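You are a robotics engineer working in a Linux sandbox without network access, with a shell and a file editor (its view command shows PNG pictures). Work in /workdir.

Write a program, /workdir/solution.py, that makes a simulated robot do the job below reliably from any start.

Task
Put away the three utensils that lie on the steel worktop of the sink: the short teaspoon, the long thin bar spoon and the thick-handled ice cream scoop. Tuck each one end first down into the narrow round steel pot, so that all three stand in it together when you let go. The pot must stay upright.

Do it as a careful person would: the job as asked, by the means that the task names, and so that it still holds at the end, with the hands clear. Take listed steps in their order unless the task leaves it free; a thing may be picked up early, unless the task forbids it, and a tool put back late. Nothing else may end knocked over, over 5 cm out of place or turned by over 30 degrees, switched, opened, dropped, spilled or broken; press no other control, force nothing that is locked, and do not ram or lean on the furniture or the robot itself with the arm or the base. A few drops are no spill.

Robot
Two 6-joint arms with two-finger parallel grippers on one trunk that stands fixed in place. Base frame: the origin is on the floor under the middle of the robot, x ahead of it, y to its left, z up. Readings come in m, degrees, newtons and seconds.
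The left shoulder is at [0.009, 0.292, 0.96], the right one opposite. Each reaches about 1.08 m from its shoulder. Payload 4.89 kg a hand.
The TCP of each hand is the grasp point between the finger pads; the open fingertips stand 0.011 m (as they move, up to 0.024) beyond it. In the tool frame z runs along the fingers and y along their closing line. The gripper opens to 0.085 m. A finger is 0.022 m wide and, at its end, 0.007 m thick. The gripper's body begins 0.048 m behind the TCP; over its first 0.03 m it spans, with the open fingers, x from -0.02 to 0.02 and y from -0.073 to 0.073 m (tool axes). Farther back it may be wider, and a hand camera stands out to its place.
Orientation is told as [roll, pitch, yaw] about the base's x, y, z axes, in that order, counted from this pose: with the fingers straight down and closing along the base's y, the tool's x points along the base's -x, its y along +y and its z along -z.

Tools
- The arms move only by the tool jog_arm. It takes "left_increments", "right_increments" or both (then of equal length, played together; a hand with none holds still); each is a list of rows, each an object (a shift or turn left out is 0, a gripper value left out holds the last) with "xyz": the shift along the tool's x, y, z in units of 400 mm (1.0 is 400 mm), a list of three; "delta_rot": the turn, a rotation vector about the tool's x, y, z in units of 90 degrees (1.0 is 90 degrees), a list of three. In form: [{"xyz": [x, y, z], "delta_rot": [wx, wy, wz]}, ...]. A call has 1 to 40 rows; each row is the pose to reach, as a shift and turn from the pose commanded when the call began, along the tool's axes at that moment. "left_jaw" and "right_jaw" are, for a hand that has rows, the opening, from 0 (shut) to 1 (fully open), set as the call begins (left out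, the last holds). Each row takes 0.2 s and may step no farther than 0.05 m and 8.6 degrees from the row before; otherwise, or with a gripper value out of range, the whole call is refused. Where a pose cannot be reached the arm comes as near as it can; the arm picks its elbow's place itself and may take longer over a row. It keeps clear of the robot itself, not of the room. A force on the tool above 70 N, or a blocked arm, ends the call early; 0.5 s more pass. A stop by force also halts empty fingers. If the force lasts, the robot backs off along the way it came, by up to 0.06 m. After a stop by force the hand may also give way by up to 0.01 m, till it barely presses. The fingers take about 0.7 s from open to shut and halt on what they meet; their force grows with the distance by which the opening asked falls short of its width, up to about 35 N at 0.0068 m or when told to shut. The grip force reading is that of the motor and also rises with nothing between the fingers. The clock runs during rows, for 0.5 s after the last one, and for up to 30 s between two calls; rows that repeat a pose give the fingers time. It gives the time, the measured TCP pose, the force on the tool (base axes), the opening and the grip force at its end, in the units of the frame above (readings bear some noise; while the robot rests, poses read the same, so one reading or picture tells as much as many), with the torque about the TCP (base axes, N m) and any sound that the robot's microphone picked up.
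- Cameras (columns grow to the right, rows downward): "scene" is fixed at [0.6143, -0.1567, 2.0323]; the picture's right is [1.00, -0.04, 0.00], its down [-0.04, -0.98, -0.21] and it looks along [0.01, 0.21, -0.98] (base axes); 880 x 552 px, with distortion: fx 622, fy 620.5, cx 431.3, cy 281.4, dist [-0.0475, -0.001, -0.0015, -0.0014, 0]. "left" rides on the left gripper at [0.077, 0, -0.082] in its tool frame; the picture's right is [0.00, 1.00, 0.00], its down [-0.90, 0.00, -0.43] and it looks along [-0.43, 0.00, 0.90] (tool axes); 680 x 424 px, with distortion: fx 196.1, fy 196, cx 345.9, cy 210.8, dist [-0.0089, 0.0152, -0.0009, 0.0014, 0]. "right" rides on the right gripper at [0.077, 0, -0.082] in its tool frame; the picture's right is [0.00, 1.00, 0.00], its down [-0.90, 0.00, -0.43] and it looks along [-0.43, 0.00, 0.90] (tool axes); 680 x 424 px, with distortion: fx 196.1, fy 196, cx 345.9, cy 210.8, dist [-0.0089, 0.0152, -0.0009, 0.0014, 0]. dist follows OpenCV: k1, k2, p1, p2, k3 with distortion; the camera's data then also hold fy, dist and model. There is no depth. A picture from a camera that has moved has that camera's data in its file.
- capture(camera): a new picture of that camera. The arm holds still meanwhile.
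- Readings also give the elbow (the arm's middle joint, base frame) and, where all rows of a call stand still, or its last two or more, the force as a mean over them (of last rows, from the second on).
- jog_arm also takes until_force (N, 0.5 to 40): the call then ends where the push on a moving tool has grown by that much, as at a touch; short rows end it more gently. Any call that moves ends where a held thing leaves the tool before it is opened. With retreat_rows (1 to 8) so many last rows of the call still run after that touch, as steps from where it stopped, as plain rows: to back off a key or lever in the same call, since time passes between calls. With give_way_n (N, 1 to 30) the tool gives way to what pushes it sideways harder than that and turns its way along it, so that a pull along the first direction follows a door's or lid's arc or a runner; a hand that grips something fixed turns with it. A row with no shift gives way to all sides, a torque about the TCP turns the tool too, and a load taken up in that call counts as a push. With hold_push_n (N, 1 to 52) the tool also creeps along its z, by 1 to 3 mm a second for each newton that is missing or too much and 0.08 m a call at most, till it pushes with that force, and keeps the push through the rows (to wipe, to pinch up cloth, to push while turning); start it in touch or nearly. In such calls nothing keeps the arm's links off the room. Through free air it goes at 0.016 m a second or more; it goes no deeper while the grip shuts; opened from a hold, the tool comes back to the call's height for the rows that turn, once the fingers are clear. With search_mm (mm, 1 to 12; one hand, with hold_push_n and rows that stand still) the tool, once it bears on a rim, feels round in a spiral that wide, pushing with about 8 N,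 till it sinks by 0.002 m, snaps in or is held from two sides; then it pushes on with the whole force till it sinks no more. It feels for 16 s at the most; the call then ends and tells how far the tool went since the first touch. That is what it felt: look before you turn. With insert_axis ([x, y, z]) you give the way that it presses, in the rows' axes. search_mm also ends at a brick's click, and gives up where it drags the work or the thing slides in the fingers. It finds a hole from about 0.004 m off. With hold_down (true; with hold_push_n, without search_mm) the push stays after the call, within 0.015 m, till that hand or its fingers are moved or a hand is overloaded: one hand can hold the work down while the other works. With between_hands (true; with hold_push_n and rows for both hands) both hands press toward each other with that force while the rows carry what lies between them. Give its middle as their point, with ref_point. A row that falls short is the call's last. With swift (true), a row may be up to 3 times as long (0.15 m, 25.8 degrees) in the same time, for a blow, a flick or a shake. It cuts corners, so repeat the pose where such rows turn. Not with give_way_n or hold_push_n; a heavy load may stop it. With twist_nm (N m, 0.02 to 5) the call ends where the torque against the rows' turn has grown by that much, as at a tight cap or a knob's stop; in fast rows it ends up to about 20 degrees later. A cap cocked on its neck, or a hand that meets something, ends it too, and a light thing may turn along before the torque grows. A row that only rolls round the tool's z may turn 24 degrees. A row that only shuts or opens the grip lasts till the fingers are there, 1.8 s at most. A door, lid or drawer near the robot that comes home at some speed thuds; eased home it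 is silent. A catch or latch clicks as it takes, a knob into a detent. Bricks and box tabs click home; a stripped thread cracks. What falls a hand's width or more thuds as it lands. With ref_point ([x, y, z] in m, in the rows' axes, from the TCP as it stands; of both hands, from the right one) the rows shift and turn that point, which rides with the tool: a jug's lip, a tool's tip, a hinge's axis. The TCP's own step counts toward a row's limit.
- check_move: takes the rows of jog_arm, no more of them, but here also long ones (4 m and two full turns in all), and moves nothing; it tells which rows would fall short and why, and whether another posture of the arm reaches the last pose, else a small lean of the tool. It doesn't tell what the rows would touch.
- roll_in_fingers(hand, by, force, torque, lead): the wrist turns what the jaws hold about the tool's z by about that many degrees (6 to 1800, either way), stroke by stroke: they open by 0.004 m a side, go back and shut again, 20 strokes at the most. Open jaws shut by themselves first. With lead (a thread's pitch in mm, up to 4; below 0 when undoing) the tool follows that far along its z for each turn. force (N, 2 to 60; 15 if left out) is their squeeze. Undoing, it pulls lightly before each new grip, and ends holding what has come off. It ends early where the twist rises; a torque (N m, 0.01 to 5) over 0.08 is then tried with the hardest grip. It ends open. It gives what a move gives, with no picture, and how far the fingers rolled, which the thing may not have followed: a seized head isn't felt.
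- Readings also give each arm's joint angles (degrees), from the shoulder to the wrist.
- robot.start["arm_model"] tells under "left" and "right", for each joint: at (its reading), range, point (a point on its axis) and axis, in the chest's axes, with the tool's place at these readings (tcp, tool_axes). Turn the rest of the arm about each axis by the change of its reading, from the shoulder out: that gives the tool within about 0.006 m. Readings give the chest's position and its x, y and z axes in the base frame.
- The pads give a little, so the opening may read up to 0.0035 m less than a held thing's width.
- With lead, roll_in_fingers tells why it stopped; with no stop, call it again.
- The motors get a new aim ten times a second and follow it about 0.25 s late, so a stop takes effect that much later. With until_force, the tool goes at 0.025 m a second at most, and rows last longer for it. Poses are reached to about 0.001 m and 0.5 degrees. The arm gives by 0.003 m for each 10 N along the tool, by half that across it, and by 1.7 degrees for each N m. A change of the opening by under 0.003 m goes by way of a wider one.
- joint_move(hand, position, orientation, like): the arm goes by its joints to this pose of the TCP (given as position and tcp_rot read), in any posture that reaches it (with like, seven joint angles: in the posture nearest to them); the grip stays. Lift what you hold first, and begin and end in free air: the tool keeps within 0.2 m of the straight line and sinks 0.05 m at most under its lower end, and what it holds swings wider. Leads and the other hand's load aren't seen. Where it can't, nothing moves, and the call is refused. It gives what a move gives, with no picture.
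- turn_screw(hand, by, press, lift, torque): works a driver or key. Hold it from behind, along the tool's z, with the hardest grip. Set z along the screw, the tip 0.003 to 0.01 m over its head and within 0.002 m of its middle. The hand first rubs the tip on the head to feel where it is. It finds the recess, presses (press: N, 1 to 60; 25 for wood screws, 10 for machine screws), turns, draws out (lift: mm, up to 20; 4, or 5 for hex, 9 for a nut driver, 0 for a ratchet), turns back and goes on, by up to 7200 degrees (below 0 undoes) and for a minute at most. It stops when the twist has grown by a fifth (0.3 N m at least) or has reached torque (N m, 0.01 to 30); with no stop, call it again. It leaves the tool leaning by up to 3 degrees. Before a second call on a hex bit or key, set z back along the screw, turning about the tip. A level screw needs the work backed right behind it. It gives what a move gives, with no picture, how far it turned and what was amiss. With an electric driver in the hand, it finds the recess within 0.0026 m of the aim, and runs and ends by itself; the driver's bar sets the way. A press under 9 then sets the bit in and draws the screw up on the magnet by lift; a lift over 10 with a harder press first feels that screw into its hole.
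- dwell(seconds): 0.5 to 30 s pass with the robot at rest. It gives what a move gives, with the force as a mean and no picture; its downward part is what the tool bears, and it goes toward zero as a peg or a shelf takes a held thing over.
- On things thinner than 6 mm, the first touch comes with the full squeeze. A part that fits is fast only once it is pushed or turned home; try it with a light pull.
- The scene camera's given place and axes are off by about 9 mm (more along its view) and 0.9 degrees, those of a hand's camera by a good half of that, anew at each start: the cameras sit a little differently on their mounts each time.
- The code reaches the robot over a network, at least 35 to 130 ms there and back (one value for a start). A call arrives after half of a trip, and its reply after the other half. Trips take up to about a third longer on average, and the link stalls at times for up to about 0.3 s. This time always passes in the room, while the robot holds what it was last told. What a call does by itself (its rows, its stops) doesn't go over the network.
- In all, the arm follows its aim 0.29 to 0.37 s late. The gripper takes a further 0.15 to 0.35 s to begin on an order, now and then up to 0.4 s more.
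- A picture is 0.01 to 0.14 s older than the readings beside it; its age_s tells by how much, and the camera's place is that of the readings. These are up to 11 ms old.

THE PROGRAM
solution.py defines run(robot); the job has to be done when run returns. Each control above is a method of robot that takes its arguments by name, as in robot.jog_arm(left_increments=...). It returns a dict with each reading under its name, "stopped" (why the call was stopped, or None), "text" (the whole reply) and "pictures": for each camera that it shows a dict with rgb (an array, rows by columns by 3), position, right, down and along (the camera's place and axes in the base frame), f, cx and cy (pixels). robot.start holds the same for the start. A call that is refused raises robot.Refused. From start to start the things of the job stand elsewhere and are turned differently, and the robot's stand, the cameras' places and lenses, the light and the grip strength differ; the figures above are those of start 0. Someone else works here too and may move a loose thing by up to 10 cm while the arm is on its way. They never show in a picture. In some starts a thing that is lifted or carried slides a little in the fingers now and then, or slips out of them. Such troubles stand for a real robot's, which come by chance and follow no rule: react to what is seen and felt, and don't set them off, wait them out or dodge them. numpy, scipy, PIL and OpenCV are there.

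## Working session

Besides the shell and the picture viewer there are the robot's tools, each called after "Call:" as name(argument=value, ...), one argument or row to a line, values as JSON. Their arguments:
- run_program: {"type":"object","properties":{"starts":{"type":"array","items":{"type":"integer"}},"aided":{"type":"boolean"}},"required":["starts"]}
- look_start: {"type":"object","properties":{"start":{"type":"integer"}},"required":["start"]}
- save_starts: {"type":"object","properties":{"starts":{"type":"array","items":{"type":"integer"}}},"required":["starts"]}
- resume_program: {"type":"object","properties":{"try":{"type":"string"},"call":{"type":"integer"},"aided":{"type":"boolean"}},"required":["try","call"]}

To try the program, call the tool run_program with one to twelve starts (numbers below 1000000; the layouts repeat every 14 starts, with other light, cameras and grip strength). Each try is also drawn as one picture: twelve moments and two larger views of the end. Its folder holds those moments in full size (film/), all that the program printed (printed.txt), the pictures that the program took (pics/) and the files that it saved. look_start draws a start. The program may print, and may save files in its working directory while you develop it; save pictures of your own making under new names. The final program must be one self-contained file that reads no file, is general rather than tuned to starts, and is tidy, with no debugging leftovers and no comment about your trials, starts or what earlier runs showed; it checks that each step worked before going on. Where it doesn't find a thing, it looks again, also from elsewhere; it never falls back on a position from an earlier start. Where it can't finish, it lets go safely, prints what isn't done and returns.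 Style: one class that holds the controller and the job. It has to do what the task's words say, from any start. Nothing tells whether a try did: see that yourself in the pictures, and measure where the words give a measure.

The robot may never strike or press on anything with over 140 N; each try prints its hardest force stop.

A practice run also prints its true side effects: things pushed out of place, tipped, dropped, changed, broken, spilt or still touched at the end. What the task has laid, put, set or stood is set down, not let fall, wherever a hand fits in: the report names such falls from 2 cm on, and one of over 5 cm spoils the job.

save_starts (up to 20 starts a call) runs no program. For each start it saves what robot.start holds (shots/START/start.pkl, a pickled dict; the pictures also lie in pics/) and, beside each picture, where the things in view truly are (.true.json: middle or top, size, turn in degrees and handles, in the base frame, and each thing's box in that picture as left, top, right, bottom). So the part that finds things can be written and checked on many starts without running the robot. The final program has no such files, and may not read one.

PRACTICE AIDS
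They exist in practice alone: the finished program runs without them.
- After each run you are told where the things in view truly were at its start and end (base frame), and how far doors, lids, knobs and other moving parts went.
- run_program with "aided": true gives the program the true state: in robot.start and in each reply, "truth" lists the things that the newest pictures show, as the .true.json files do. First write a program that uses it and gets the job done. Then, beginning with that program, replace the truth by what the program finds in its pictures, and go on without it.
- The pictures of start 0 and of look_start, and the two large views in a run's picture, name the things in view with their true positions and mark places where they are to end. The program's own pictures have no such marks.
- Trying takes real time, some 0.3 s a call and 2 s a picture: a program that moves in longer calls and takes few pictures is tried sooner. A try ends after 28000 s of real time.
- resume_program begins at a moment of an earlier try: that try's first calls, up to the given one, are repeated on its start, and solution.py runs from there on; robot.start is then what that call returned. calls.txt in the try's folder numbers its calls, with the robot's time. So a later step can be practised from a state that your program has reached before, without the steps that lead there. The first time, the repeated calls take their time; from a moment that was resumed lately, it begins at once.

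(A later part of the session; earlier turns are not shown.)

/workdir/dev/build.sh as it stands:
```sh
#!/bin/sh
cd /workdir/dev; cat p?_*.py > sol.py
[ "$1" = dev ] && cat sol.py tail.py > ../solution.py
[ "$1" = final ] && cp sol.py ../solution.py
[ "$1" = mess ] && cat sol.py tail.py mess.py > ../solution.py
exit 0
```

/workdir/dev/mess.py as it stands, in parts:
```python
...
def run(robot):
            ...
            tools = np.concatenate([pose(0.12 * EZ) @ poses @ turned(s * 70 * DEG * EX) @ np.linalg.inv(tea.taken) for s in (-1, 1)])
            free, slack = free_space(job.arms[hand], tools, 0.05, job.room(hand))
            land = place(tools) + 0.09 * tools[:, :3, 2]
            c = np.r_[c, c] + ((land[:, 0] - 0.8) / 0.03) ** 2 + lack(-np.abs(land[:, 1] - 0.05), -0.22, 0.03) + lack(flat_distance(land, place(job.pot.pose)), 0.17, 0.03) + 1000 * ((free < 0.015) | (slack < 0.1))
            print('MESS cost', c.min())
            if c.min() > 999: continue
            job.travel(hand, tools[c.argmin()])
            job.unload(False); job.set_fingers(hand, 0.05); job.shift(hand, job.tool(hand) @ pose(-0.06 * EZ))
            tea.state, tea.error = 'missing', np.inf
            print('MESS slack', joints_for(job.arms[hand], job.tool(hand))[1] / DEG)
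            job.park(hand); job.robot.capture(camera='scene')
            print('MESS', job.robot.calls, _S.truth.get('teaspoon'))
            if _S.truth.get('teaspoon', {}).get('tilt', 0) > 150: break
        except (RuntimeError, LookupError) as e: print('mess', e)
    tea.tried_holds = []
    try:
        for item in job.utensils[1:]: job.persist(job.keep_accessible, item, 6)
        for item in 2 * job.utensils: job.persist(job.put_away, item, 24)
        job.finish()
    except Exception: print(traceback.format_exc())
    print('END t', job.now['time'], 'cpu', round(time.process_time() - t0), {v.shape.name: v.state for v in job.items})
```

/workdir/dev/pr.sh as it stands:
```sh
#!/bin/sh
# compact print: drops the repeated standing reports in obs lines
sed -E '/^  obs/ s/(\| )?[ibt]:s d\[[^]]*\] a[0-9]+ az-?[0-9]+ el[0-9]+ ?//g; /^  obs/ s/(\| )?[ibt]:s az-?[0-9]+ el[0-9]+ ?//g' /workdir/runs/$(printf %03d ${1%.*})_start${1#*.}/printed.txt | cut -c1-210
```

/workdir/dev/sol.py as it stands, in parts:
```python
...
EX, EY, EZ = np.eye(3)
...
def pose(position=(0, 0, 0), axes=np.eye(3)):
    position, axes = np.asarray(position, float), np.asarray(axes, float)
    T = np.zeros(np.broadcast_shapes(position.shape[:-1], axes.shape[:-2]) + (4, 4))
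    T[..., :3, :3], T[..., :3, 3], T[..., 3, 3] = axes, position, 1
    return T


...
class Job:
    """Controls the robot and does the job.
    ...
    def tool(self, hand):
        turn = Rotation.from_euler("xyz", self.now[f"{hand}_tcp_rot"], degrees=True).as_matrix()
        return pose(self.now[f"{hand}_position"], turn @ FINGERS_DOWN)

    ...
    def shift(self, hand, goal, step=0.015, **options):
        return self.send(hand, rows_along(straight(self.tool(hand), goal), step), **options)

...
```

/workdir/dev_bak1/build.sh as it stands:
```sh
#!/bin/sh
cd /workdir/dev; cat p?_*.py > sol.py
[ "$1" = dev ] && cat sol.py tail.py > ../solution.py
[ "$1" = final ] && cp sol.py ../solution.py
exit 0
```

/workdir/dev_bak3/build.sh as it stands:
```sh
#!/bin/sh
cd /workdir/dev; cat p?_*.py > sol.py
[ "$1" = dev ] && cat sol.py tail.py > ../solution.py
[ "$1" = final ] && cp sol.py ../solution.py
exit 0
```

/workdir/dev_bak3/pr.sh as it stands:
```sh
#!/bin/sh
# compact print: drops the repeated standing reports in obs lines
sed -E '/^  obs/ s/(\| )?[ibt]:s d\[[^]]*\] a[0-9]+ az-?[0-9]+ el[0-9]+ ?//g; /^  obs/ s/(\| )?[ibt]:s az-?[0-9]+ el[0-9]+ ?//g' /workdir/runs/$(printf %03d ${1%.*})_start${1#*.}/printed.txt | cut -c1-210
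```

View /workdir/runs/026_start49/film.png

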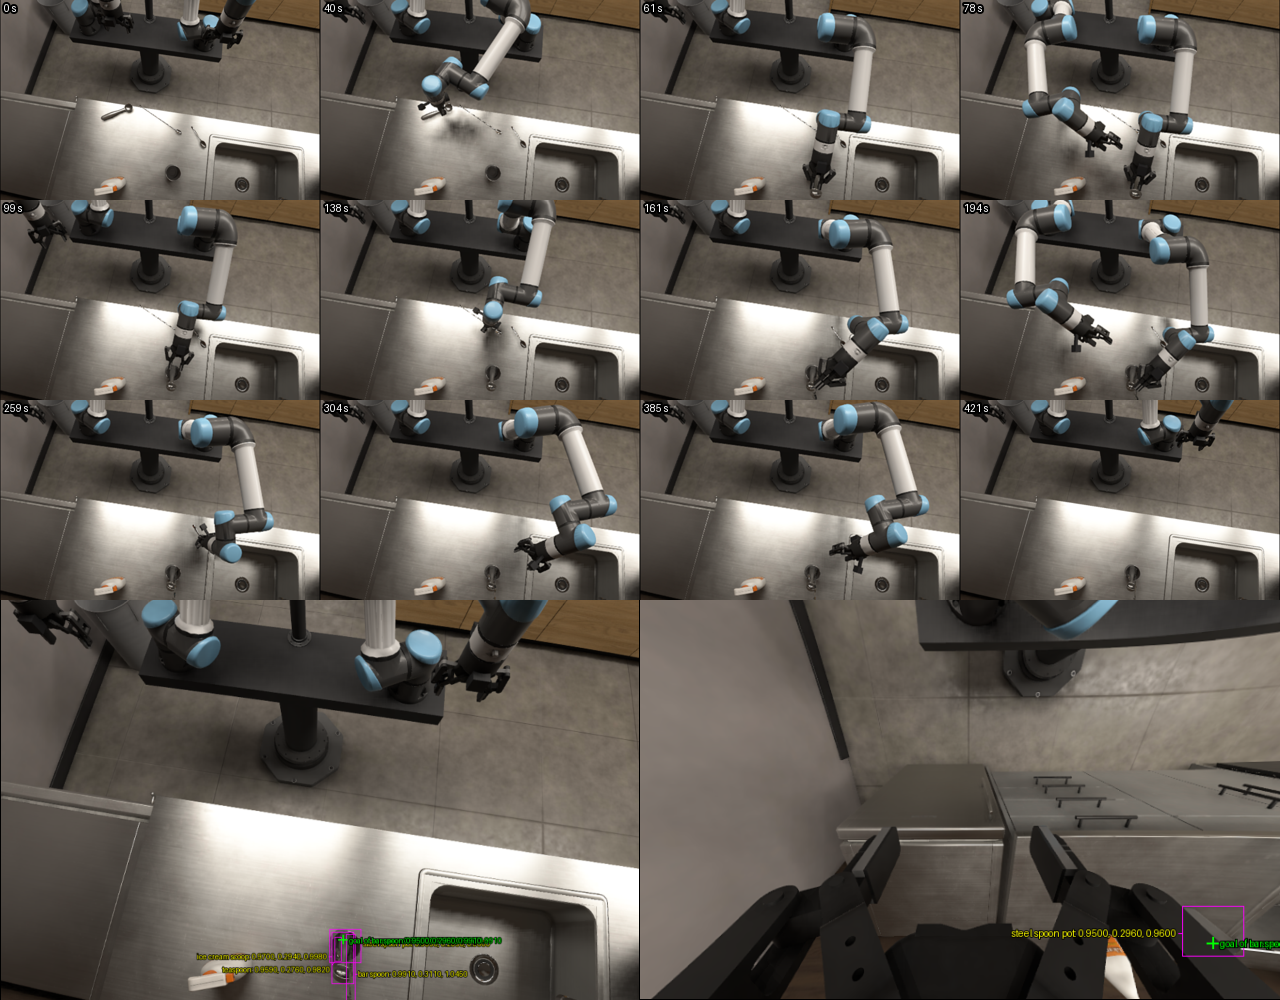

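```bash
cd /workdir/runs; for k in tea bar ice; do echo $k; cat 02[3-6]_*/printed.txt | grep "held $k" | awk '{print $4}' | sort -n | awk '{a[NR]=$1} END{print NR, a[1],a[2],a[3],a[4],a[5],a[6], "| p25",a[int(NR/4)], "med",a[int(NR/2)]}'; done; grep -E "^(the |no |Not)" 026_*/printed.txt; for f in 02[3-6]_*; do echo $f $(grep "held tea" $f/printed.txt | awk '{print $4}'); done
```

```text
tea
66 0.27 0.29 0.30 0.31 0.32 0.32 | p25 0.35 med 0.39
bar
56 0.42 0.45 0.46 0.46 0.47 0.47 | p25 0.54 med 0.59
ice
55 0.30 0.31 0.34 0.35 0.40 0.42 | p25 0.48 med 0.53
026_start46/printed.txt:the ice cream scoop lies otherwise than planned for
026_start46/printed.txt:the ice cream scoop slipped out
026_start48/printed.txt:the ice cream scoop lies otherwise than planned for
026_start48/printed.txt:the bar spoon slipped out
026_start49/printed.txt:Not confirmed: the teaspoon was let go in the pot, but could not be seen there.
026_start51/printed.txt:the bar spoon slipped out
026_start51/printed.txt:the bar spoon slipped out
026_start52/printed.txt:the ice cream scoop lies otherwise than planned for
026_start52/printed.txt:the bar spoon lies otherwise than planned for
026_start53/printed.txt:the ice cream scoop lies otherwise than planned for
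026_start53/printed.txt:the bar spoon lies otherwise than planned for
023_start28 0.48 0.47
023_start29 0.35 0.27 0.40 0.40 0.43 0.41 0.33 0.34
023_start30 0.32 0.46
023_start31 0.31 0.39 0.54 0.42 0.39 0.47
024_start32 0.56 0.58
024_start33 0.48 0.39
024_start34 0.36 0.38
024_start35 0.39 0.34 0.42
024_start36 0.45 0.42
024_start43 0.37 0.35
025_start37 0.39 0.42
025_start38 0.33 0.29 0.35
025_start39 0.52 0.39
025_start40 0.58 0.63
025_start41 0.49 0.44
025_start42 0.60 0.52
025_start44 0.39 0.50
025_start45 0.55 0.53
026_start46 0.35 0.41
026_start47 0.43 0.50
026_start48 0.35 0.30 0.32
026_start49 0.36 0.42
026_start50 0.49 0.38
026_start51 0.35 0.34
026_start52 0.36 0.36
026_start53 0.36 0.36 0.33
```

```bash
cd /workdir/dev; for s in 46 48 51; do echo == $s; sh pr.sh 26.$s | grep -B5 -A7 "slipped" | cut -c1-200; done
```

```text
== 46
PICK ice cream scoop right (0.028, 20, False) cost 0.3 t=48.4
  obs003 [10] t=64.0 right i:l e2  i0.84
  obs004 [12] t=66.2 right i:l e2  i0.80
    [17] t=76.3 right rows 8 pos [0.8012, -0.2131, 0.974] F [-0.8, 0.3, -0.2] gap 0.0 :: stopped in row 8 (right hand): the held thing left the tool; the commanded pose is now the measured one 
UNLOAD [17] foot [-115.  -90.   50.]
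the ice cream scoop slipped out
  obs005 [20] t=80.5 right i:l e22  i0.63/0.54
  obs006 [22] t=85.1 right i:l e3  i0.69/0.69
PICK ice cream scoop right (0.028, 12, False) cost 0.1 t=85.1
  obs007 [24] t=99.6 right i:l e2  i0.78
  obs008 [26] t=101.7 right i:l e2  i0.81
  width 0.0184
  plan cost 3.6 lean 17 dir 52 tool az 5 el 24 v [-21, 2, -4, 23, -3, 11] foot z 0.016
== 48
  obs011 [42] t=160.8 left | b:l e3 | t:l e3  t0.55 b0.80
  width 0.004
  plan cost 2.9 lean 18 dir -32 tool az -52 el 17 v [-11, 26, 14, 10, -1, 16] foot z 0.008
    [49] t=175.1 left rows 25 pos [0.7637, 0.2057, 1.0254] F [0.4, -0.7, -0.1] gap 0.0 :: stopped in row 8 (left hand): the held thing left the tool; the commanded pose is now the measured one 
UNLOAD [49] foot [ 64. 141. 105.]
the bar spoon slipped out
  obs012 [52] t=180.3 left p:l e3 | t:l e3  t0.50 p0.90
  obs013 [54] t=183.8 left p:l e3  p0.89
    fit003 standing ice 0.51 [0.66, 0.26]  
CHECKED p:l e3 | i:s az1 el61 truth pot None
  obs014 [56] t=193.6 left p:l e3 | b:l e22 | t:l e3  p0.82 t0.76 b0.98/0.53
  obs015 [58] t=199.7 left p:l e3 | b:l e4 | t:l e3  p0.84 t0.85 b0.86/0.86
PICK bar spoon left (0.055, 0, True) cost 0.0 t=199.7
== 51
  obs008 [36] t=133.5 left | b:l e2  b0.61
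  width 0.0041
  plan cost 2.0 lean 18 dir 1 tool az -41 el 13 v [-13, 24, 17, 25, -2, 16] foot z 0.008
    [42] t=147.5 left rows 29 pos [0.7111, -0.0968, 1.0354] F [0.3, 1.3, 0.0] gap 0.0003 :: stopped in row 8 (left hand): the held thing left the tool; the commanded pose is now the measured one 
UNLOAD [42] foot [-97. -60.  97.]
the bar spoon slipped out
  obs009 [45] t=151.8 left p:l e3 | t:l e5  t0.37 p0.85
  obs010 [47] t=155.2 left p:l e3  t0.31 p0.82
    fit003 standing ice 0.48 [0.49, 0.42]  
CHECKED p:l e3 | i:s az-1 el63 truth pot None
  obs011 [49] t=165.7 left p:l e3 | b:l e22 | t:l e5  p0.84 t0.56 b1.06/0.37
  obs012 [51] t=172.4 left | b:l e4  b0.69/0.69
PICK bar spoon right (0.055, 0, False) cost 0.0 t=172.4
--
  obs014 [56] t=198.1 right | b:l e2  b0.63
  width 0.0041
  plan cost 2.4 lean 16 dir 4 tool az 58 el 10 v [-16, -24, 10, -22, -7, -15] foot z 0.008
    [62] t=214.5 right rows 25 pos [0.736, 0.0137, 1.2545] F [0.5, -0.3, -0.8] gap 0.0003 :: stopped in row 22 (right hand): the held thing left the tool; the commanded pose is now the measured one 
UNLOAD [62] foot [-205.  -94.  201.]
the bar spoon slipped out
  obs015 [65] t=221.4 right p:l e3  t0.33 p0.77
  obs016 [67] t=224.0 right p:l e3 | t:l e5  t0.43 p0.79
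    fit004 standing ice 0.68 [0.55, 0.75]  
CHECKED p:l e3 | i:s az-5 el58 | t:l e5 truth pot None
  obs017 [69] t=234.9 right p:l e3 | b:l e22  p0.64 b0.82/0.41
  obs018 [71] t=240.5 right p:l e3 | b:l e4  p0.78 b0.76/0.80
PICK bar spoon left (-0.02, -8, False) cost 0.1 t=240.5
```

```bash
cd /workdir/dev; sed -i "s/tea.state, tea.error = 'missing', np.inf/tea.state, tea.error, tea.fallen = 'missing', np.inf, True/; s/2 \* job.utensils/3 * job.utensils/" mess.py; ./build.sh mess
```

```text
(no output)
```

Call:
run_program(
  starts=[1,4,8,12],
  aided=true,
)

```text
start 1: the program ran to its end; ended at 417 s after 139 calls; force stops 0; side effects: none; picture: runs/027_start1/film.png
truly, at the start (base frame, m): ice cream scoop middle [0.875, -0.051, 0.923], turned 151.0 degrees; steel spoon pot middle [0.931, 0.297, 0.96], turned 30.0 degrees; teaspoon middle [0.712, 0.367, 0.917], turned 149.0 degrees; bar spoon middle [0.652, 0.129, 0.914], turned -84.0 degrees
truly, at the end (base frame, m): ice cream scoop middle [0.949, 0.288, 0.999], turned -17.0 degrees; steel spoon pot middle [0.931, 0.298, 0.96], turned 29.0 degrees; teaspoon middle [0.927, 0.281, 0.98], turned 154.0 degrees; bar spoon middle [0.976, 0.305, 1.041], turned -11.0 degrees
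truly, parts that move: spray bottle trigger turns from 0 (shut) to 20 (open) degrees: -0 at the start, -0 to -0 on the way, -0 at the end; top sink unit drawer slides from 0 (shut) to 475 (open) mm: 0 at the start, 0 to 0 on the way, 0 at the end; second sink unit drawer slides from 0 (shut) to 475 (open) mm: 0 at the start, 0 to 0 on the way, 0 at the end; third sink unit drawer slides from 0 (shut) to 475 (open) mm: 0 at the start, 0 to 0 on the way, 0 at the end; tap spout turns from 0 (shut) to 60 (open) degrees: 0 at the start, 0 to 0 on the way, 0 at the end; tap lever turns from 0 (shut) to 40 (open) degrees: 0 at the start, 0 to 0 on the way, 0 at the end
  fit004 held bar 0.61 [0.54, 0.66] d[-2,0,6] a1 [-2, 0, -4, 0, 0, -1] taken d[1,-1,4] a1
    [95] t=262.0 left rows 11 pos [0.9612, 0.3126, 1.1173] F [-0.5, -0.9, 0.4] gap 0.0041 :: stopped in row 4 (left hand):  
UNLOAD in pot [95] foot [ 3. 27. 15.]
  obs019 [101] t=276.9 left p:l d[1,-1,0] e5 | t:l d[-2,-2,-1] a3 e4  t0.67 p0.75
  obs020 [104] t=284.5 left p:l d[-2,1,0] e5 | t:l d[1,4,-1] a3 e4  t0.76 p0.82
    fit005 standing ice 0.52 [0.5, 0.44] d[-2,2,-1] a1 
    fit006 standing bar 0.57 [0.56, 0.55] d[2,1,3] a2 
CHECKED p:l d[-2,1,0] e5 | i:s d[-2,2,-1] a1 az-17 el59 | b:s d[2,1,3] a2 az-10 el60 | t:l d[1,4,-1] a3 e4 truth pot [0.931, 0.298, 0.96]
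PICK teaspoon left (0.0, 20, False) cost 0.3 t=284.5
  obs021 [106] t=313.6 left i:s d[-2,2,-1] a1 az-17 el59 | b:s d[2,1,3] a2 az-10 el60 | t:l d[3,1,-1] a5 e2  t0.54/0.60
  obs022 [108] t=316.5 left i:s d[-2,2,-1] a1 az-17 el59 | b:s d[2,1,3] a2 az-10 el60 | t:l d[6,1,-1] a6 e2  t0.61
  width 0.0066
  plan cost 4.4 lean 5 dir 153 tool az -19 el 20 v [3, -28, -1, -26, -7, -18] foot z 0.053
  obs023 [118] t=344.7 right p:l d[2,0,0] e5 | i:s d[2,1,-1] a1 az-17 el59 | b:s d[6,0,3] a2 az-10 el60 | t:h d[1,-1,-5] a3  p0.71
    fit007 held tea 0.48 [0.46, 0.41] d[3,0,3] a10 [-9, 1, -1, 14, 0, -14] taken d[1,-1,-5] a3
  plan cost 13.1 lean 7 dir 33 tool az -8 el 16 v [-2, -27, 3, -23, -6, -16] foot z 0.055
  obs024 [121] t=347.7 right p:l d[2,-1,0] e5 | i:s d[2,0,-1] a1 az-17 el59 | b:s d[5,-1,3] a2 az-10 el60 | t:h d[3,0,3] a13  p0.65
    fit008 held tea 0.36 [0.36, 0.21] d[1,-1,-9] a11 [3, 0, 0, 11, 0, -1] taken d[2,-1,-5] a2
  plan cost 6.0 lean 2 dir -33 tool az -26 el 14 v [-3, -27, -2, -28, -9, -16] foot z 0.054
  obs025 [124] t=350.8 right p:l d[1,0,0] e5 | i:s d[1,0,-1] a1 az-17 el59 | b:s d[5,0,3] a2 az-10 el60 | t:h d[1,0,-10] a8  p0.65
    fit009 held tea 0.34 [0.41, 0.18] d[-1,1,-13] a5 [8, 0, -1, 7, 0, -6] taken d[1,-1,-5] a2
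UNLOAD in pot [129] foot [ -3. -26.  53.]
  obs026 [135] t=380.6 left p:l d[-2,0,0] e4  p0.68
  obs027 [137] t=383.2 left p:l d[-2,0,0] e4  p0.84
    fit010 standing ice 0.64 [0.62, 0.55] d[-5,3,0] a3 
    fit011 standing bar 0.62 [0.58, 0.61] d[-3,2,4] a2 
    fit012 standing tea 0.37 [0.29, 0.22] d[15,20,11] a57 
CHECKED p:l d[-2,0,0] e4 | i:s d[-5,3,0] a3 az-13 el63 | b:s d[-3,2,4] a2 az-11 el61 | t:s d[15,20,11] a57 az-39 el55 truth pot [0.931, 0.298, 0.96]
END t 417.3 cpu 123 {'pot': 'lying', 'ice cream scoop': 'standing', 'bar spoon': 'standing', 'teaspoon': 'standing'}

start 4: the program ran to its end; ended at 592 s after 207 calls; force stops 0; side effects: none; picture: runs/027_start4/film.png
truly, at the start (base frame, m): ice cream scoop middle [0.728, -0.235, 0.923], turned -45.0 degrees; steel spoon pot middle [0.897, -0.011, 0.96], turned -174.0 degrees; teaspoon middle [0.85, 0.172, 0.917], turned 107.0 degrees; bar spoon middle [0.717, 0.244, 0.914], turned 65.0 degrees
truly, at the end (base frame, m): ice cream scoop middle [0.917, -0.007, 0.998], turned 4.0 degrees; steel spoon pot middle [0.897, -0.008, 0.96], turned -177.0 degrees; teaspoon middle [0.898, 0.009, 0.979], turned 0.0 degrees; bar spoon middle [0.938, -0.023, 1.046], turned 4.0 degrees
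truly, parts that move: spray bottle trigger turns from 0 (shut) to 20 (open) degrees: -0 at the start, -0 to -0 on the way, -0 at the end; top sink unit drawer slides from 0 (shut) to 475 (open) mm: 0 at the start, 0 to 0 on the way, 0 at the end; second sink unit drawer slides from 0 (shut) to 475 (open) mm: 0 at the start, 0 to 0 on the way, 0 at the end; third sink unit drawer slides from 0 (shut) to 475 (open) mm: 0 at the start, 0 to 0 on the way, 0 at the end
08
  obs036 [161] t=429.5 right p:l d[0,1,0] e4 | i:s d[-3,1,3] a7 az6 el64 | b:h d[2,0,2] a0 | t:l d[0,4,0] a5 e5  p0.83 t0.56
    fit004 held bar 0.72 [0.47, 0.84] d[2,0,3] a1 [0, 0, -1, -1, 0, -8] taken d[1,0,3] a1
    [166] t=444.2 left rows 10 pos [0.9144, -0.0254, 1.1168] F [0.9, -0.2, 0.9] gap 0.0038 :: stopped in row 7 (left hand):  
UNLOAD in pot [166] foot [ -6. -24.  11.]
  obs037 [171] t=456.3 right p:l d[-1,1,0] e5 | t:l d[0,4,0] a5 e5  t0.70 p0.72
  obs038 [173] t=459.1 right p:l d[-2,1,0] e5 | t:l d[0,4,0] a5 e5  t0.71 p0.76
    fit005 standing ice 0.60 [0.56, 0.53] d[-7,0,-1] a6 
    fit006 standing bar 0.52 [0.46, 0.53] d[-3,1,1] a1 
CHECKED p:l d[-2,1,0] e5 | i:s d[-7,0,-1] a6 az2 el62 | b:s d[-3,1,1] a1 az6 el64 | t:l d[0,4,0] a5 e5 truth pot [0.897, -0.011, 0.96]
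PICK teaspoon left (0.0, 20, True) cost 0.3 t=459.1
  obs039 [176] t=496.7 left p:l d[-2,1,0] e5 | i:s d[-7,0,-1] a6 az2 el62 | b:s d[-3,1,1] a1 az6 el64 | t:l d[1,-1,0] a3 e3  p0.54 t0.66
  obs040 [178] t=498.8 left i:s d[-7,0,-1] a6 az2 el62 | b:s d[-3,1,1] a1 az6 el64 | t:l d[3,-1,0] a3 e3  t0.61
  width 0.0064
  plan cost 4.7 lean 4 dir 167 tool az 18 el 20 v [6, 27, 3, 28, -11, 12] foot z 0.053
  obs041 [187] t=525.0 right p:l d[0,2,0] e5 | i:s d[-4,1,-1] a6 az2 el62 | b:s d[0,2,1] a1 az6 el64 | t:h d[0,0,-3] a2  p0.90
    fit007 held tea 0.26 [0.27, 0.21] d[0,-1,-5] a8 [-2, 1, 0, -7, 0, 4] taken d[0,0,-3] a2
  obs042 [190] t=527.9 right p:l d[1,3,0] e5 | i:s d[-3,2,-1] a6 az2 el62 | b:s d[0,3,1] a1 az6 el64  p0.79
    fit008 held tea 0.30 [0.5, 0.06] d[1,1,3] a1 [5, 0, -1, 0, 0, -22] taken d[0,0,-3] a2
  plan cost 6.8 lean 3 dir 161 tool az 17 el 22 v [5, 27, 3, 27, -9, 11] foot z 0.055
  obs043 [193] t=530.5 right p:l d[1,2,0] e5 | i:s d[-4,2,-1] a6 az2 el62 | b:s d[0,3,1] a1 az6 el64 | t:h d[1,2,2] a4  p0.67
    fit009 held tea 0.32 [0.48, 0.11] d[0,1,-3] a4 [1, 0, 1, 0, 0, -21] taken d[-1,1,-3] a5
UNLOAD in pot [198] foot [ 5. 27. 55.]
  obs044 [204] t=554.7 right p:l d[-2,0,0] e4  p0.72
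  obs045 [206] t=558.1 right p:l d[-2,0,0] e4  p0.58/0.58
    fit010 standing ice 0.46 [0.48, 0.35] d[-3,3,-1] a3 
    fit011 standing bar 0.52 [0.45, 0.54] d[-5,-1,1] a1 
    fit012 standing tea 0.43 [0.44, 0.23] d[-1,0,-1] a3 
CHECKED p:l d[-2,0,0] e4 | i:s d[-3,3,-1] a3 az3 el61 | b:s d[-5,-1,1] a1 az4 el65 | t:s d[-1,0,-1] a3 az4 el61 truth pot [0.897, -0.008, 0.96]
END t 591.7 cpu 161 {'pot': 'lying', 'ice cream scoop': 'standing', 'bar spoon': 'standing', 'teaspoon': 'standing'}

start 8: the program ran to its end; ended at 749 s after 234 calls; force stops 0; side effects: none; picture: runs/027_start8/film.png
truly, at the start (base frame, m): ice cream scoop middle [0.879, -0.032, 0.923], turned -73.0 degrees; steel spoon pot middle [0.764, 0.268, 0.96], turned -144.0 degrees; teaspoon middle [0.916, 0.379, 0.918], turned -124.0 degrees; bar spoon middle [0.668, 0.123, 0.914], turned -87.0 degrees
truly, at the end (base frame, m): ice cream scoop middle [0.783, 0.261, 0.999], turned -6.0 degrees; steel spoon pot middle [0.764, 0.268, 0.96], turned -144.0 degrees; teaspoon middle [0.766, 0.293, 0.983], turned 82.0 degrees; bar spoon middle [0.808, 0.28, 1.043], turned 1.0 degrees
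truly, parts that move: spray bottle trigger turns from 0 (shut) to 20 (open) degrees: -0 at the start, -0 to -0 on the way, -0 at the end; tap lever turns from 0 (shut) to 40 (open) degrees: 0 at the start, 0 to 0 on the way, 0 at the end; tap spout turns from 0 (shut) to 60 (open) degrees: 0 at the start, 0 to 0 on the way, 0 at the end; top sink unit drawer slides from 0 (shut) to 475 (open) mm: 0 at the start, 0 to 0 on the way, 0 at the end; second sink unit drawer slides from 0 (shut) to 475 (open) mm: 0 at the start, 0 to 0 on the way, 0 at the end
4, -0.4, -0.7] gap 0.0 :: stopped in row 10 (left hand): the held thing left the tool; the commanded pose is now the measured one 
UNLOAD [187] foot [ -25. -178.  113.]
the teaspoon slipped out
  obs046 [190] t=588.9 left p:l d[-2,-1,0] e3  p0.87
  obs047 [192] t=592.5 left p:l d[-2,0,0] e3  p0.87
    fit010 standing ice 0.56 [0.59, 0.42] d[-5,2,-1] a3 
    fit011 standing bar 0.52 [0.56, 0.3] d[-3,0,-5] a3 
  obs048 [194] t=617.3 left p:l d[-2,0,0] e3 | i:s d[-5,2,-1] a3 az-4 el62 | b:s d[-3,0,-5] a3 az-1 el60  p0.85 b0.42/0.39
CHECKED p:l d[-2,0,0] e3 | i:s d[-5,2,-1] a3 az-4 el62 | b:s d[-3,0,-5] a3 az-1 el60 truth pot [0.764, 0.268, 0.96]
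  obs049 [196] t=622.9 left i:s d[-5,2,-1] a3 az-4 el62 | b:s d[-3,0,-5] a3 az-1 el60 | t:l d[-2,0,0] a1 e22  t0.55/0.53
  obs050 [198] t=627.0 left i:s d[-5,2,-1] a3 az-4 el62 | b:s d[-3,0,-5] a3 az-1 el60 | t:l d[-2,0,0] a1 e2  t0.86/0.86
PICK teaspoon left (0.0, 20, False) cost 0.3 t=627.0
  obs051 [201] t=643.2 left i:s d[-5,2,-1] a3 az-4 el62 | b:s d[-3,0,-5] a3 az-1 el60 | t:l d[0,1,0] a1 e2  t0.73
  obs052 [203] t=645.3 left i:s d[-5,2,-1] a3 az-4 el62 | b:s d[-3,0,-5] a3 az-1 el60 | t:l d[0,1,0] a1 e2  t0.66
  width 0.0063
  plan cost 4.4 lean 3 dir -157 tool az 1 el 21 v [9, 26, 7, 25, -1, 18] foot z 0.054
  obs053 [213] t=672.8 right p:l d[-2,0,0] e3 | i:s d[-5,2,-1] a3 az-4 el62 | b:s d[-3,0,-5] a3 az-1 el60 | t:h d[0,-1,0] a4  p0.79
    fit012 held tea 0.41 [0.44, 0.28] d[0,-1,1] a5 [-1, 0, 0, 1, 0, 1] taken d[0,-1,0] a4
  plan cost 4.1 lean 5 dir -166 tool az -0 el 18 v [12, 25, 9, 24, 0, 19] foot z 0.053
  obs054 [216] t=675.4 right p:l d[-2,0,0] e3 | i:s d[-5,2,-1] a3 az-4 el62 | b:s d[-3,0,-5] a3 az-1 el60 | t:h d[0,-2,1] a8  p0.76
    fit013 held tea 0.35 [0.33, 0.29] d[1,-2,1] a8 [-1, 0, 1, -1, 0, -5] taken d[0,-2,0] a7
UNLOAD in pot [221] foot [13. 24. 53.]
  obs055 [226] t=697.7 right p:l d[0,-1,0] e5  p0.71
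  obs056 [228] t=701.1 right p:l d[-1,-1,0] e3  p0.72
    fit014 standing ice 0.42 [0.46, 0.34] d[-3,3,-2] a2 
    fit015 standing bar 0.42 [0.38, 0.48] d[-2,0,-3] a3 
    fit016 standing tea 0.50 [0.38, 0.49] d[-5,-19,4] a12 
  obs057 [232] t=740.4 left i:s d[-3,3,-2] a2 az-4 el61 | b:s d[-2,0,-3] a3 az4 el60 | t:s d[-5,-19,4] a12 az72 el66  t0.06/0.39
CHECKED i:s d[-3,3,-2] a2 az-4 el61 | b:s d[-2,0,-3] a3 az4 el60 | t:s d[-5,-19,4] a12 az72 el66 truth pot [0.764, 0.268, 0.96]
END t 748.5 cpu 285 {'pot': 'lying', 'ice cream scoop': 'standing', 'bar spoon': 'standing', 'teaspoon': 'standing'}

start 12: the program ran to its end; ended at 493 s after 151 calls; force stops 0; side effects: none; picture: runs/027_start12/film.png
truly, at the start (base frame, m): ice cream scoop middle [0.792, -0.261, 0.923], turned -121.0 degrees; steel spoon pot middle [0.667, 0.118, 0.96], turned -27.0 degrees; teaspoon middle [0.717, 0.282, 0.917], turned 155.0 degrees; bar spoon middle [0.664, -0.14, 0.914], turned 89.0 degrees
truly, at the end (base frame, m): ice cream scoop middle [0.687, 0.119, 0.998], turned 4.0 degrees; steel spoon pot middle [0.667, 0.118, 0.96], turned -27.0 degrees; teaspoon middle [0.672, 0.101, 0.979], turned -1.0 degrees; bar spoon middle [0.705, 0.141, 1.044], turned 6.0 degrees
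truly, parts that move: top sink unit drawer slides from 0 (shut) to 475 (open) mm: 0 at the start, 0 to 0 on the way, 0 at the end; spray bottle trigger turns from 0 (shut) to 20 (open) degrees: -0 at the start, -0 to -0 on the way, -0 at the end; second sink unit drawer slides from 0 (shut) to 475 (open) mm: 0 at the start, 0 to 0 on the way, 0 at the end
0.10 p1.00
    fit005 standing ice 0.53 [0.47, 0.49] d[-1,1,0] a1 
    fit006 standing bar 0.61 [0.52, 0.65] d[3,1,6] a1 
CHECKED p:l d[-1,1,0] e5 | i:s d[-1,1,0] a1 az5 el59 | b:s d[3,1,6] a1 az7 el63 truth pot [0.667, 0.118, 0.96]
PICK teaspoon left (0.008, -8, False) cost 1.8 t=298.5
  obs020 [104] t=340.4 left i:s d[-1,1,0] a1 az5 el59 | b:s d[3,1,6] a1 az7 el63 | t:l d[5,0,0] a1 e22  t0.11/0.59
the teaspoon lies otherwise than planned for
  obs021 [106] t=343.6 left i:s d[-1,1,0] a1 az5 el59 | b:s d[3,1,6] a1 az7 el63 | t:l d[3,1,0] a2 e2  t0.66/0.66
PICK teaspoon left (0.008, 8, False) cost 1.8 t=343.6
  obs022 [108] t=354.2 left p:l d[1,0,0] e4 | i:s d[1,0,0] a1 az5 el59 | b:s d[5,0,6] a1 az7 el63 | t:l d[2,1,0] a3 e2  p0.73 t0.71
  obs023 [110] t=356.3 left i:s d[1,0,0] a1 az5 el59 | b:s d[5,0,6] a1 az7 el63 | t:l d[1,1,0] a1 e2  t0.58/0.59
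  width 0.0059
LAY DOWN
UNLOAD [119] foot [71. 81.  3.]
PICK teaspoon left (0.008, 20, False) cost 0.3 t=382.9
  obs024 [123] t=391.6 left i:s d[1,0,0] a1 az5 el59 | b:s d[5,0,6] a1 az7 el63 | t:l d[2,0,0] a1 e2  t0.62
  obs025 [125] t=393.7 left i:s d[1,0,0] a1 az5 el59 | b:s d[5,0,6] a1 az7 el63 | t:l d[1,-1,0] a1 e2  t0.57/0.41
  width 0.0059
  plan cost 2.6 lean 5 dir 172 tool az -0 el 19 v [12, -24, 7, -24, -3, -15] foot z 0.045
  obs026 [133] t=418.6 right p:l d[0,0,0] e4 | i:s d[0,0,0] a1 az5 el59 | b:s d[4,-1,6] a1 az7 el63 | t:h d[-1,0,2] a4  p0.82
    fit007 held tea 0.43 [0.5, 0.22] d[0,0,0] a1 [1, 0, 2, 3, 0, -1] taken d[-1,0,2] a4
  plan cost 2.4 lean 4 dir 179 tool az -4 el 16 v [13, -24, 8, -24, -3, -18] foot z 0.043
  obs027 [136] t=421.2 right p:l d[0,-1,0] e4 | i:s d[0,0,0] a1 az5 el59 | b:s d[4,-1,6] a1 az7 el63 | t:h d[0,1,0] a3  p0.83
    fit008 held tea 0.42 [0.45, 0.33] d[-3,1,-1] a7 [3, 0, -1, -2, 0, 1] taken d[-1,1,2] a5
UNLOAD in pot [141] foot [ 14. -24.  43.]
  obs028 [146] t=448.4 left p:l d[0,1,0] e4  p0.61
  obs029 [148] t=453.0 left p:l d[-1,2,0] e4  p0.59/0.59
    fit009 standing ice 0.50 [0.44, 0.49] d[0,-1,1] a4 
    fit010 standing bar 0.62 [0.65, 0.31] d[0,3,5] a1 
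    fit011 standing tea 0.52 [0.51, 0.34] d[-4,4,3] a7 
  obs030 [150] t=486.5 left i:s d[0,-1,1] a4 az10 el60 | b:s d[0,3,5] a1 az7 el64 | t:s d[-4,4,3] a7 az-8 el60  t0.04/0.25
CHECKED i:s d[0,-1,1] a4 az10 el60 | b:s d[0,3,5] a1 az7 el64 | t:s d[-4,4,3] a7 az-8 el60 truth pot [0.667, 0.118, 0.96]
END t 492.5 cpu 173 {'pot': 'lying', 'ice cream scoop': 'standing', 'bar spoon': 'standing', 'teaspoon': 'standing'}
```

```bash
cd /workdir/runs; for s in 1 4 8 12; do echo == $s; grep -E "^(the |no |Not|MESS [0-9]|mess|PICK tea|  width 0.00[5-9])" 027_start$s/printed.txt | sed -E "s/MESS ([0-9]+) .*'tilt': ([0-9.]+).*/MESS \1 tilt \2/" | cut -c1-120; done
```

```text
== 1
PICK teaspoon left (0.008, 0, False) cost 0.0 t=24.9
  width 0.0059
MESS 22 tilt 0
PICK teaspoon left (0.0, 0, True) cost 0.0 t=74.6
  width 0.0066
MESS 41 tilt 176
PICK teaspoon left (0.0, 20, False) cost 0.3 t=284.5
  width 0.0066
== 4
PICK teaspoon left (0.008, 0, False) cost 0.0 t=22.6
mess the teaspoon lies otherwise than planned for
PICK teaspoon left (0.008, 0, True) cost 0.0 t=45.7
  width 0.0058
MESS 26 tilt 18
PICK teaspoon left (0.0, 8, True) cost 0.1 t=88.2
  width 0.0069
MESS 47 tilt 18
PICK teaspoon left (0.0, 0, False) cost 0.0 t=137.7
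  width 0.0066
mess the left hand did not get there: it fell short
mess the left hand did not get there: it fell short
mess the left hand did not get there: it fell short
PICK teaspoon left (0.0, 18, True) cost 0.3 t=192.1
  width 0.0065
MESS 89 tilt 13
PICK teaspoon left (0.0, 0, True) cost 0.0 t=233.8
  width 0.0063
MESS 107 tilt 13
the ice cream scoop lies otherwise than planned for
PICK teaspoon left (0.0, 20, True) cost 0.3 t=459.1
  width 0.0064
== 8
PICK teaspoon left (0.008, 8, False) cost 0.1 t=19.4
  width 0.006
MESS 17 tilt 0
PICK teaspoon left (-0.025, 8, False) cost 0.1 t=68.4
mess the teaspoon lies otherwise than planned for
PICK teaspoon left (0.0, 8, False) cost 0.1 t=77.1
  width 0.0062
MESS 42 tilt 176
the ice cream scoop slipped out
the bar spoon lies otherwise than planned for
the fingers did not get the bar spoon
PICK teaspoon left (0.0, 20, False) cost 0.3 t=441.2
the teaspoon is not where it was
PICK teaspoon left (0.0, 20, False) cost 0.3 t=482.1
  width 0.0069
the teaspoon slipped out
PICK teaspoon left (0.0, 20, True) cost 0.3 t=555.8
  width 0.0056
the teaspoon slipped out
PICK teaspoon left (0.0, 20, False) cost 0.3 t=627.0
  width 0.0063
== 12
PICK teaspoon left (0.008, 0, False) cost 0.0 t=18.6
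  width 0.0062
mess the left hand did not get there: it fell short
mess the left hand did not get there: it fell short
mess the left hand did not get there: it fell short
mess the left hand did not get there: it fell short
mess the left hand did not get there: it fell short
mess the left hand did not get there: it fell short
mess the left hand did not get there: it fell short
mess the left hand did not get there: it fell short
the left hand did not get there: it fell short
the left hand did not get there: it fell short
the left hand did not get there: it fell short
the left hand did not get there: it fell short
the left hand did not get there: it fell short
the ice cream scoop slipped out
PICK teaspoon left (0.008, -8, False) cost 1.8 t=298.5
the teaspoon lies otherwise than planned for
PICK teaspoon left (0.008, 8, False) cost 1.8 t=343.6
  width 0.0059
PICK teaspoon left (0.008, 20, False) cost 0.3 t=382.9
  width 0.0059
```

```bash
cd /workdir/dev; sh pr.sh 27.12 | head -48; head -50 /workdir/runs/027_start12/calls.txt | tr '\n' ';'; echo; sh pr.sh 27.4 | grep -B6 -A8 "fell short" | head -30
```

```text
ready p:l d[-22,-3,0] e35 | i:l d[-24,-6,0] a1 e35 | b:l d[-25,-2,-1] a1 e35 | t:l d[-20,-3,0] a2 e35 ['p0.83/0.31', 'i0.61/0.44', 'b0.93/0.46', 't0.98/0.43']
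  obs000 [3] t=18.6 left p:l d[0,0,0] e3 | b:l d[-1,2,-1] a2 e6 | t:l d[2,-2,0] a1 e5  b0.09/0.59 t0.17/0.71 p0.04/0.81
CHECKED p:l d[0,0,0] e3 | b:l d[-1,2,-1] a2 e6 | t:l d[2,-2,0] a1 e5 truth pot [0.667, 0.118, 0.96]
PICK teaspoon left (0.008, 0, False) cost 0.0 t=18.6
  obs001 [5] t=28.8 left t:l d[0,0,0] a2 e2  t0.77
  obs002 [7] t=30.9 left t:l d[1,0,0] a1 e2  t0.59/0.59
  width 0.0062
MESS cost 1.6435553084544143
UNLOAD [14] foot [101.  80. 122.]
mess the left hand did not get there: it fell short
mess the left hand did not get there: it fell short
mess the left hand did not get there: it fell short
mess the left hand did not get there: it fell short
mess the left hand did not get there: it fell short
mess the left hand did not get there: it fell short
mess the left hand did not get there: it fell short
mess the left hand did not get there: it fell short
the left hand did not get there: it fell short
the left hand did not get there: it fell short
the left hand did not get there: it fell short
the left hand did not get there: it fell short
the left hand did not get there: it fell short
  obs003 [30] t=78.6 left i:l d[1,-2,0] a1 e4 | b:l d[1,0,-1] a1 e4  b0.93 i0.08/0.59
PICK ice cream scoop right (0.028, 12, False) cost 0.1 t=78.6
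  obs004 [33] t=101.1 right i:l d[-1,-1,0] a1 e2 | b:l d[2,-1,-1] a1 e4  b0.80 i0.87
  obs005 [35] t=103.4 right i:l d[-1,0,0] a0 e2 | b:l d[3,0,-1] a1 e4  b0.56 i0.80
    [40] t=114.0 right rows 8 pos [0.7759, -0.2888, 0.9774] F [-1.4, -1.1, -0.4] gap 0.0001 :: stopped in row 8 (right hand): the held thing left the tool; the commanded pose is now the measured one 
UNLOAD [40] foot [ 167. -310.   54.]
the ice cream scoop slipped out
  obs006 [43] t=118.2 right i:l d[3,-3,0] a2 e22  i0.70/0.35
  obs007 [45] t=123.9 right i:l d[-1,0,0] a1 e3 | b:l d[3,0,-1] a1 e4  b0.84 i0.84/0.84
PICK ice cream scoop right (0.028, 4, False) cost 0.0 t=123.9
  obs008 [47] t=138.7 right i:l d[2,-1,0] a1 e2 | b:l d[2,-1,-1] a1 e4  b0.75 i0.69
  obs009 [49] t=140.9 right i:l d[1,-2,0] a2 e2 | b:l d[3,-1,-1] a1 e4  b0.47 i0.64
  width 0.0182
  plan cost 1.0 lean 21 dir 1 tool az 0 el 25 v [-19, -2, 13, -1, 1, 0] foot z 0.016
  obs010 [57] t=164.2 left p:l d[0,0,0] e3 | i:h d[0,2,1] a1  p0.82 t0.07/0.60
    fit000 held ice 0.39 [0.41, 0.35] d[1,0,0] a2 [0, -1, 0, -2, -1, -1] taken d[0,2,1] a1
  plan cost 1.0 lean 21 dir 1 tool az 1 el 27 v [-19, 0, 13, 0, 0, -2] foot z 0.016
  obs011 [60] t=168.0 left p:l d[0,0,0] e3 | i:h d[1,0,0] a1  p0.83 t0.07/0.58
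    fit001 held ice 0.45 [0.38, 0.46] d[4,1,1] a1 [-1, -1, 2, -2, -1, 3] taken d[0,2,2] a1
    [65] t=183.1 right rows 11 pos [0.6768, 0.1192, 1.0357] F [-0.5, -0.4, 0.1] gap 0.0182 :: stopped in row 8 (right hand): 
UNLOAD in pot [65] foot [-17.  -1.  16.]
  obs012 [70] t=198.9 right p:l d[-1,1,0] e4  t0.10/0.37 p0.75
  obs013 [72] t=202.3 right p:l d[-1,1,0] e4 | b:l d[3,-1,-1] a1 e4 | t:l d[48,-12,0] a5 e7  b0.72 t0.10/0.49 p0.81
    fit002 standing ice 0.61 [0.63, 0.49] d[0,1,2] a1 
CHECKED p:l d[-1,1,0] e4 | i:s d[0,1,2] a1 az7 el57 | b:l d[3,-1,-1] a1 e4 | t:l d[48,-12,0] a5 e7 truth pot [0.667, 0.118, 0.96]
PICK bar spoon left (0.055, 0, False) cost 0.0 t=202.3
1 15.3 s jog_arm;2 18.6 s jog_arm;3 18.7 s capture;4 28.8 s jog_arm;5 28.9 s capture;6 30.9 s jog_arm;7 31.0 s capture;8 34.0 s jog_arm;9 36.6 s jog_arm;10 37.8 s jog_arm;11 39.3 s jog_arm;12 41.7 s jog_arm;13 48.3 s jog_arm;14 50.6 s jog_arm;15 52.2 s jog_arm;16 53.9 s jog_arm;17 56.0 s jog_arm;18 57.4 s jog_arm;19 58.8 s jog_arm;20 60.2 s jog_arm;21 61.5 s jog_arm;22 62.9 s jog_arm;23 64.3 s jog_arm;24 66.1 s jog_arm;25 67.8 s jog_arm;26 69.4 s jog_arm;27 71.0 s jog_arm;28 72.8 s jog_arm;29 78.6 s jog_arm;30 78.7 s capture;31 96.0 s jog_arm;32 101.1 s jog_arm;33 101.2 s capture;34 103.4 s jog_arm;35 103.5 s capture;36 105.8 s jog_arm;37 108.6 s jog_arm;38 109.9 s jog_arm;39 111.5 s jog_arm;40 114.0 s jog_arm;41 115.5 s jog_arm;42 118.2 s jog_arm;43 118.3 s capture;44 123.9 s jog_arm;45 124.0 s capture;46 138.7 s jog_arm;47 138.7 s capture;48 140.9 s jog_arm;49 141.0 s capture;50 143.4 s jog_arm;
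PICK teaspoon left (0.0, 0, False) cost 0.0 t=137.7
  obs012 [53] t=143.1 left b:l d[2,0,-1] a1 e2 | t:l d[2,-1,0] a2 e2  b0.62 t0.70
  obs013 [55] t=145.2 left b:l d[2,1,-1] a1 e2 | t:l d[2,0,0] a2 e2  b0.54 t0.68
  width 0.0066
MESS cost 1.2008367903175663
UNLOAD [62] foot [ -3. 162. 119.]
mess the left hand did not get there: it fell short
mess the left hand did not get there: it fell short
mess the left hand did not get there: it fell short
  obs014 [68] t=174.5 left b:l d[2,1,-1] a1 e2  b0.87 t0.03/0.37
  obs015 [72] t=186.7 left p:l d[2,-1,0] e3 | t:l d[2,2,0] a3 e22  p0.77 t0.05/0.75
  obs016 [74] t=192.1 left b:l d[2,1,-1] a1 e2 | t:l d[0,1,0] a1 e2  b0.69 t0.75/0.74
PICK teaspoon left (0.0, 18, True) cost 0.3 t=192.1
  obs017 [76] t=198.3 left t:l d[1,0,0] a1 e2  t0.63
  obs018 [78] t=200.3 left t:l d[0,0,0] a1 e2  t0.62
  width 0.0065
MESS cost 2.3816015215017705
```

```bash
cd /workdir/dev; sh pr.sh 27.8 | grep -B9 -A5 "did not get the\|teaspoon slipped" | cut -c1-190
```

```text
PICK bar spoon left (-0.02, 0, False) cost 0.0 t=273.8
  obs022 [94] t=286.9 left | b:l d[-1,-3,-1] a2 e2  t0.13 b0.77
  obs023 [96] t=289.1 left | b:l d[0,-2,-1] a2 e2  t0.13 b0.63
  width 0.004
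LAY DOWN
UNLOAD [105] foot [ -13. -109.    7.]
PICK bar spoon left (0.02, 0, False) cost 0.0 t=312.9
  obs024 [109] t=324.0 left | b:l d[2,-5,-3] a0 e2  t0.04 b0.55/0.64
  obs025 [111] t=329.6 left | b:l d[0,-1,-3] a1 e2  t0.03 b0.56/0.57
the fingers did not get the bar spoon
  obs026 [117] t=343.4 left | b:l d[0,-3,-3] a1 e22  t0.03 b0.73/0.69
  obs027 [119] t=350.9 left p:l d[1,1,0] e4 | b:l d[-1,1,-3] a1 e4  p0.79 t0.03 b0.92/0.92
PICK bar spoon right (0.055, 0, False) cost 0.0 t=350.9
  obs028 [123] t=375.9 right | b:l d[1,-5,-3] a1 e2  t0.03 b0.70
  obs029 [125] t=378.1 right | b:l d[1,-3,-3] a1 e2  t0.03 b0.62
--
  obs036 [155] t=476.9 left | t:l d[-2,-5,-1] a9 e22  t0.46/0.36
  obs037 [157] t=482.1 left | t:l d[-3,-3,-1] a3 e2  t0.56/0.77
PICK teaspoon left (0.0, 20, False) cost 0.3 t=482.1
  obs038 [160] t=497.3 left | t:l d[-1,-2,-1] a4 e2  t0.75
  obs039 [162] t=499.4 left | t:l d[-2,-4,-1] a4 e2  t0.64
  width 0.0069
  plan cost 4.0 lean 4 dir -158 tool az 2 el 21 v [9, 25, 6, 24, -1, 18] foot z 0.053
    [168] t=513.5 left rows 27 pos [0.7476, 0.0999, 1.0602] F [-0.1, -0.7, -0.9] gap 0.0 :: stopped in row 8 (left hand): the held thing left the tool; the commanded pose is now the measured
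UNLOAD [168] foot [ -54. -215.  104.]
the teaspoon slipped out
  obs040 [171] t=519.2 left p:l d[0,1,0] e3  p0.87
  obs041 [173] t=522.6 left p:l d[-1,1,0] e3  p0.86
    fit008 standing ice 0.53 [0.6, 0.39] d[-4,3,0] a3 
    fit009 standing bar 0.55 [0.59, 0.43] d[-2,2,-1] a1 
CHECKED p:l d[-1,1,0] e3 | i:s d[-4,3,0] a3 az-2 el60 | b:s d[-2,2,-1] a1 az1 el62 truth pot [0.764, 0.268, 0.96]
  obs042 [175] t=548.9 left p:l d[-1,1,0] e3 | t:l d[6,-2,-1] a3 e22  p0.72 t0.75/0.37
  obs043 [177] t=555.8 left | t:l d[3,-2,-1] a3 e2  t0.72/0.72
PICK teaspoon left (0.0, 20, True) cost 0.3 t=555.8
  obs044 [179] t=566.1 left | t:l d[0,3,-1] a3 e2  t0.77
  obs045 [181] t=568.2 left | t:l d[0,3,-1] a3 e2  t0.57/0.56
  width 0.0056
  plan cost 6.1 lean 6 dir -131 tool az -23 el 22 v [13, 24, 9, 20, -3, 17] foot z 0.052
    [187] t=583.1 left rows 28 pos [0.693, 0.1488, 1.0442] F [-0.4, -0.4, -0.7] gap 0.0 :: stopped in row 10 (left hand): the held thing left the tool; the commanded pose is now the measured
UNLOAD [187] foot [ -25. -178.  113.]
the teaspoon slipped out
  obs046 [190] t=588.9 left p:l d[-2,-1,0] e3  p0.87
  obs047 [192] t=592.5 left p:l d[-2,0,0] e3  p0.87
    fit010 standing ice 0.56 [0.59, 0.42] d[-5,2,-1] a3 
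    fit011 standing bar 0.52 [0.56, 0.3] d[-3,0,-5] a3 
  obs048 [194] t=617.3 left p:l d[-2,0,0] e3  p0.85 b0.42/0.39
```

```bash
cd /workdir/dev; cat > /tmp/probe_tail.py <<'E'

def run(robot):
    job = Job.__new__(Job); job.now = robot.start; job.robot = robot; job.load = None
    print({k: v for k, v in robot.start.items() if k.startswith('left')})
    import pickle
    class R:
        start = robot.start
        def jog_arm(s, **k):
            try: print('CHECK', robot.check_move(**{a: b for a, b in k.items() if 'incr' in a})['text'][:700])
            except Exception as e: print('chk', e)
            r = robot.jog_arm(**k); print('JOG', len(k['left_increments']), r['stopped'], r['left_position'], r['left_tcp_rot'], r['left_joint angles'], r['left_elbow']); print(r['text'][:400]); return r
    job.robot = R()
    try: job.shift('left', job.tool('left') @ pose(-0.06 * EZ))
    except RuntimeError as e: print(e)
    try: job.shift('left', pose(0.08 * EZ) @ job.tool('left'))
    except RuntimeError as e: print(e)
E
cat sol.py /tmp/probe_tail.py > ../solution.py
```

```text
(no output)
```

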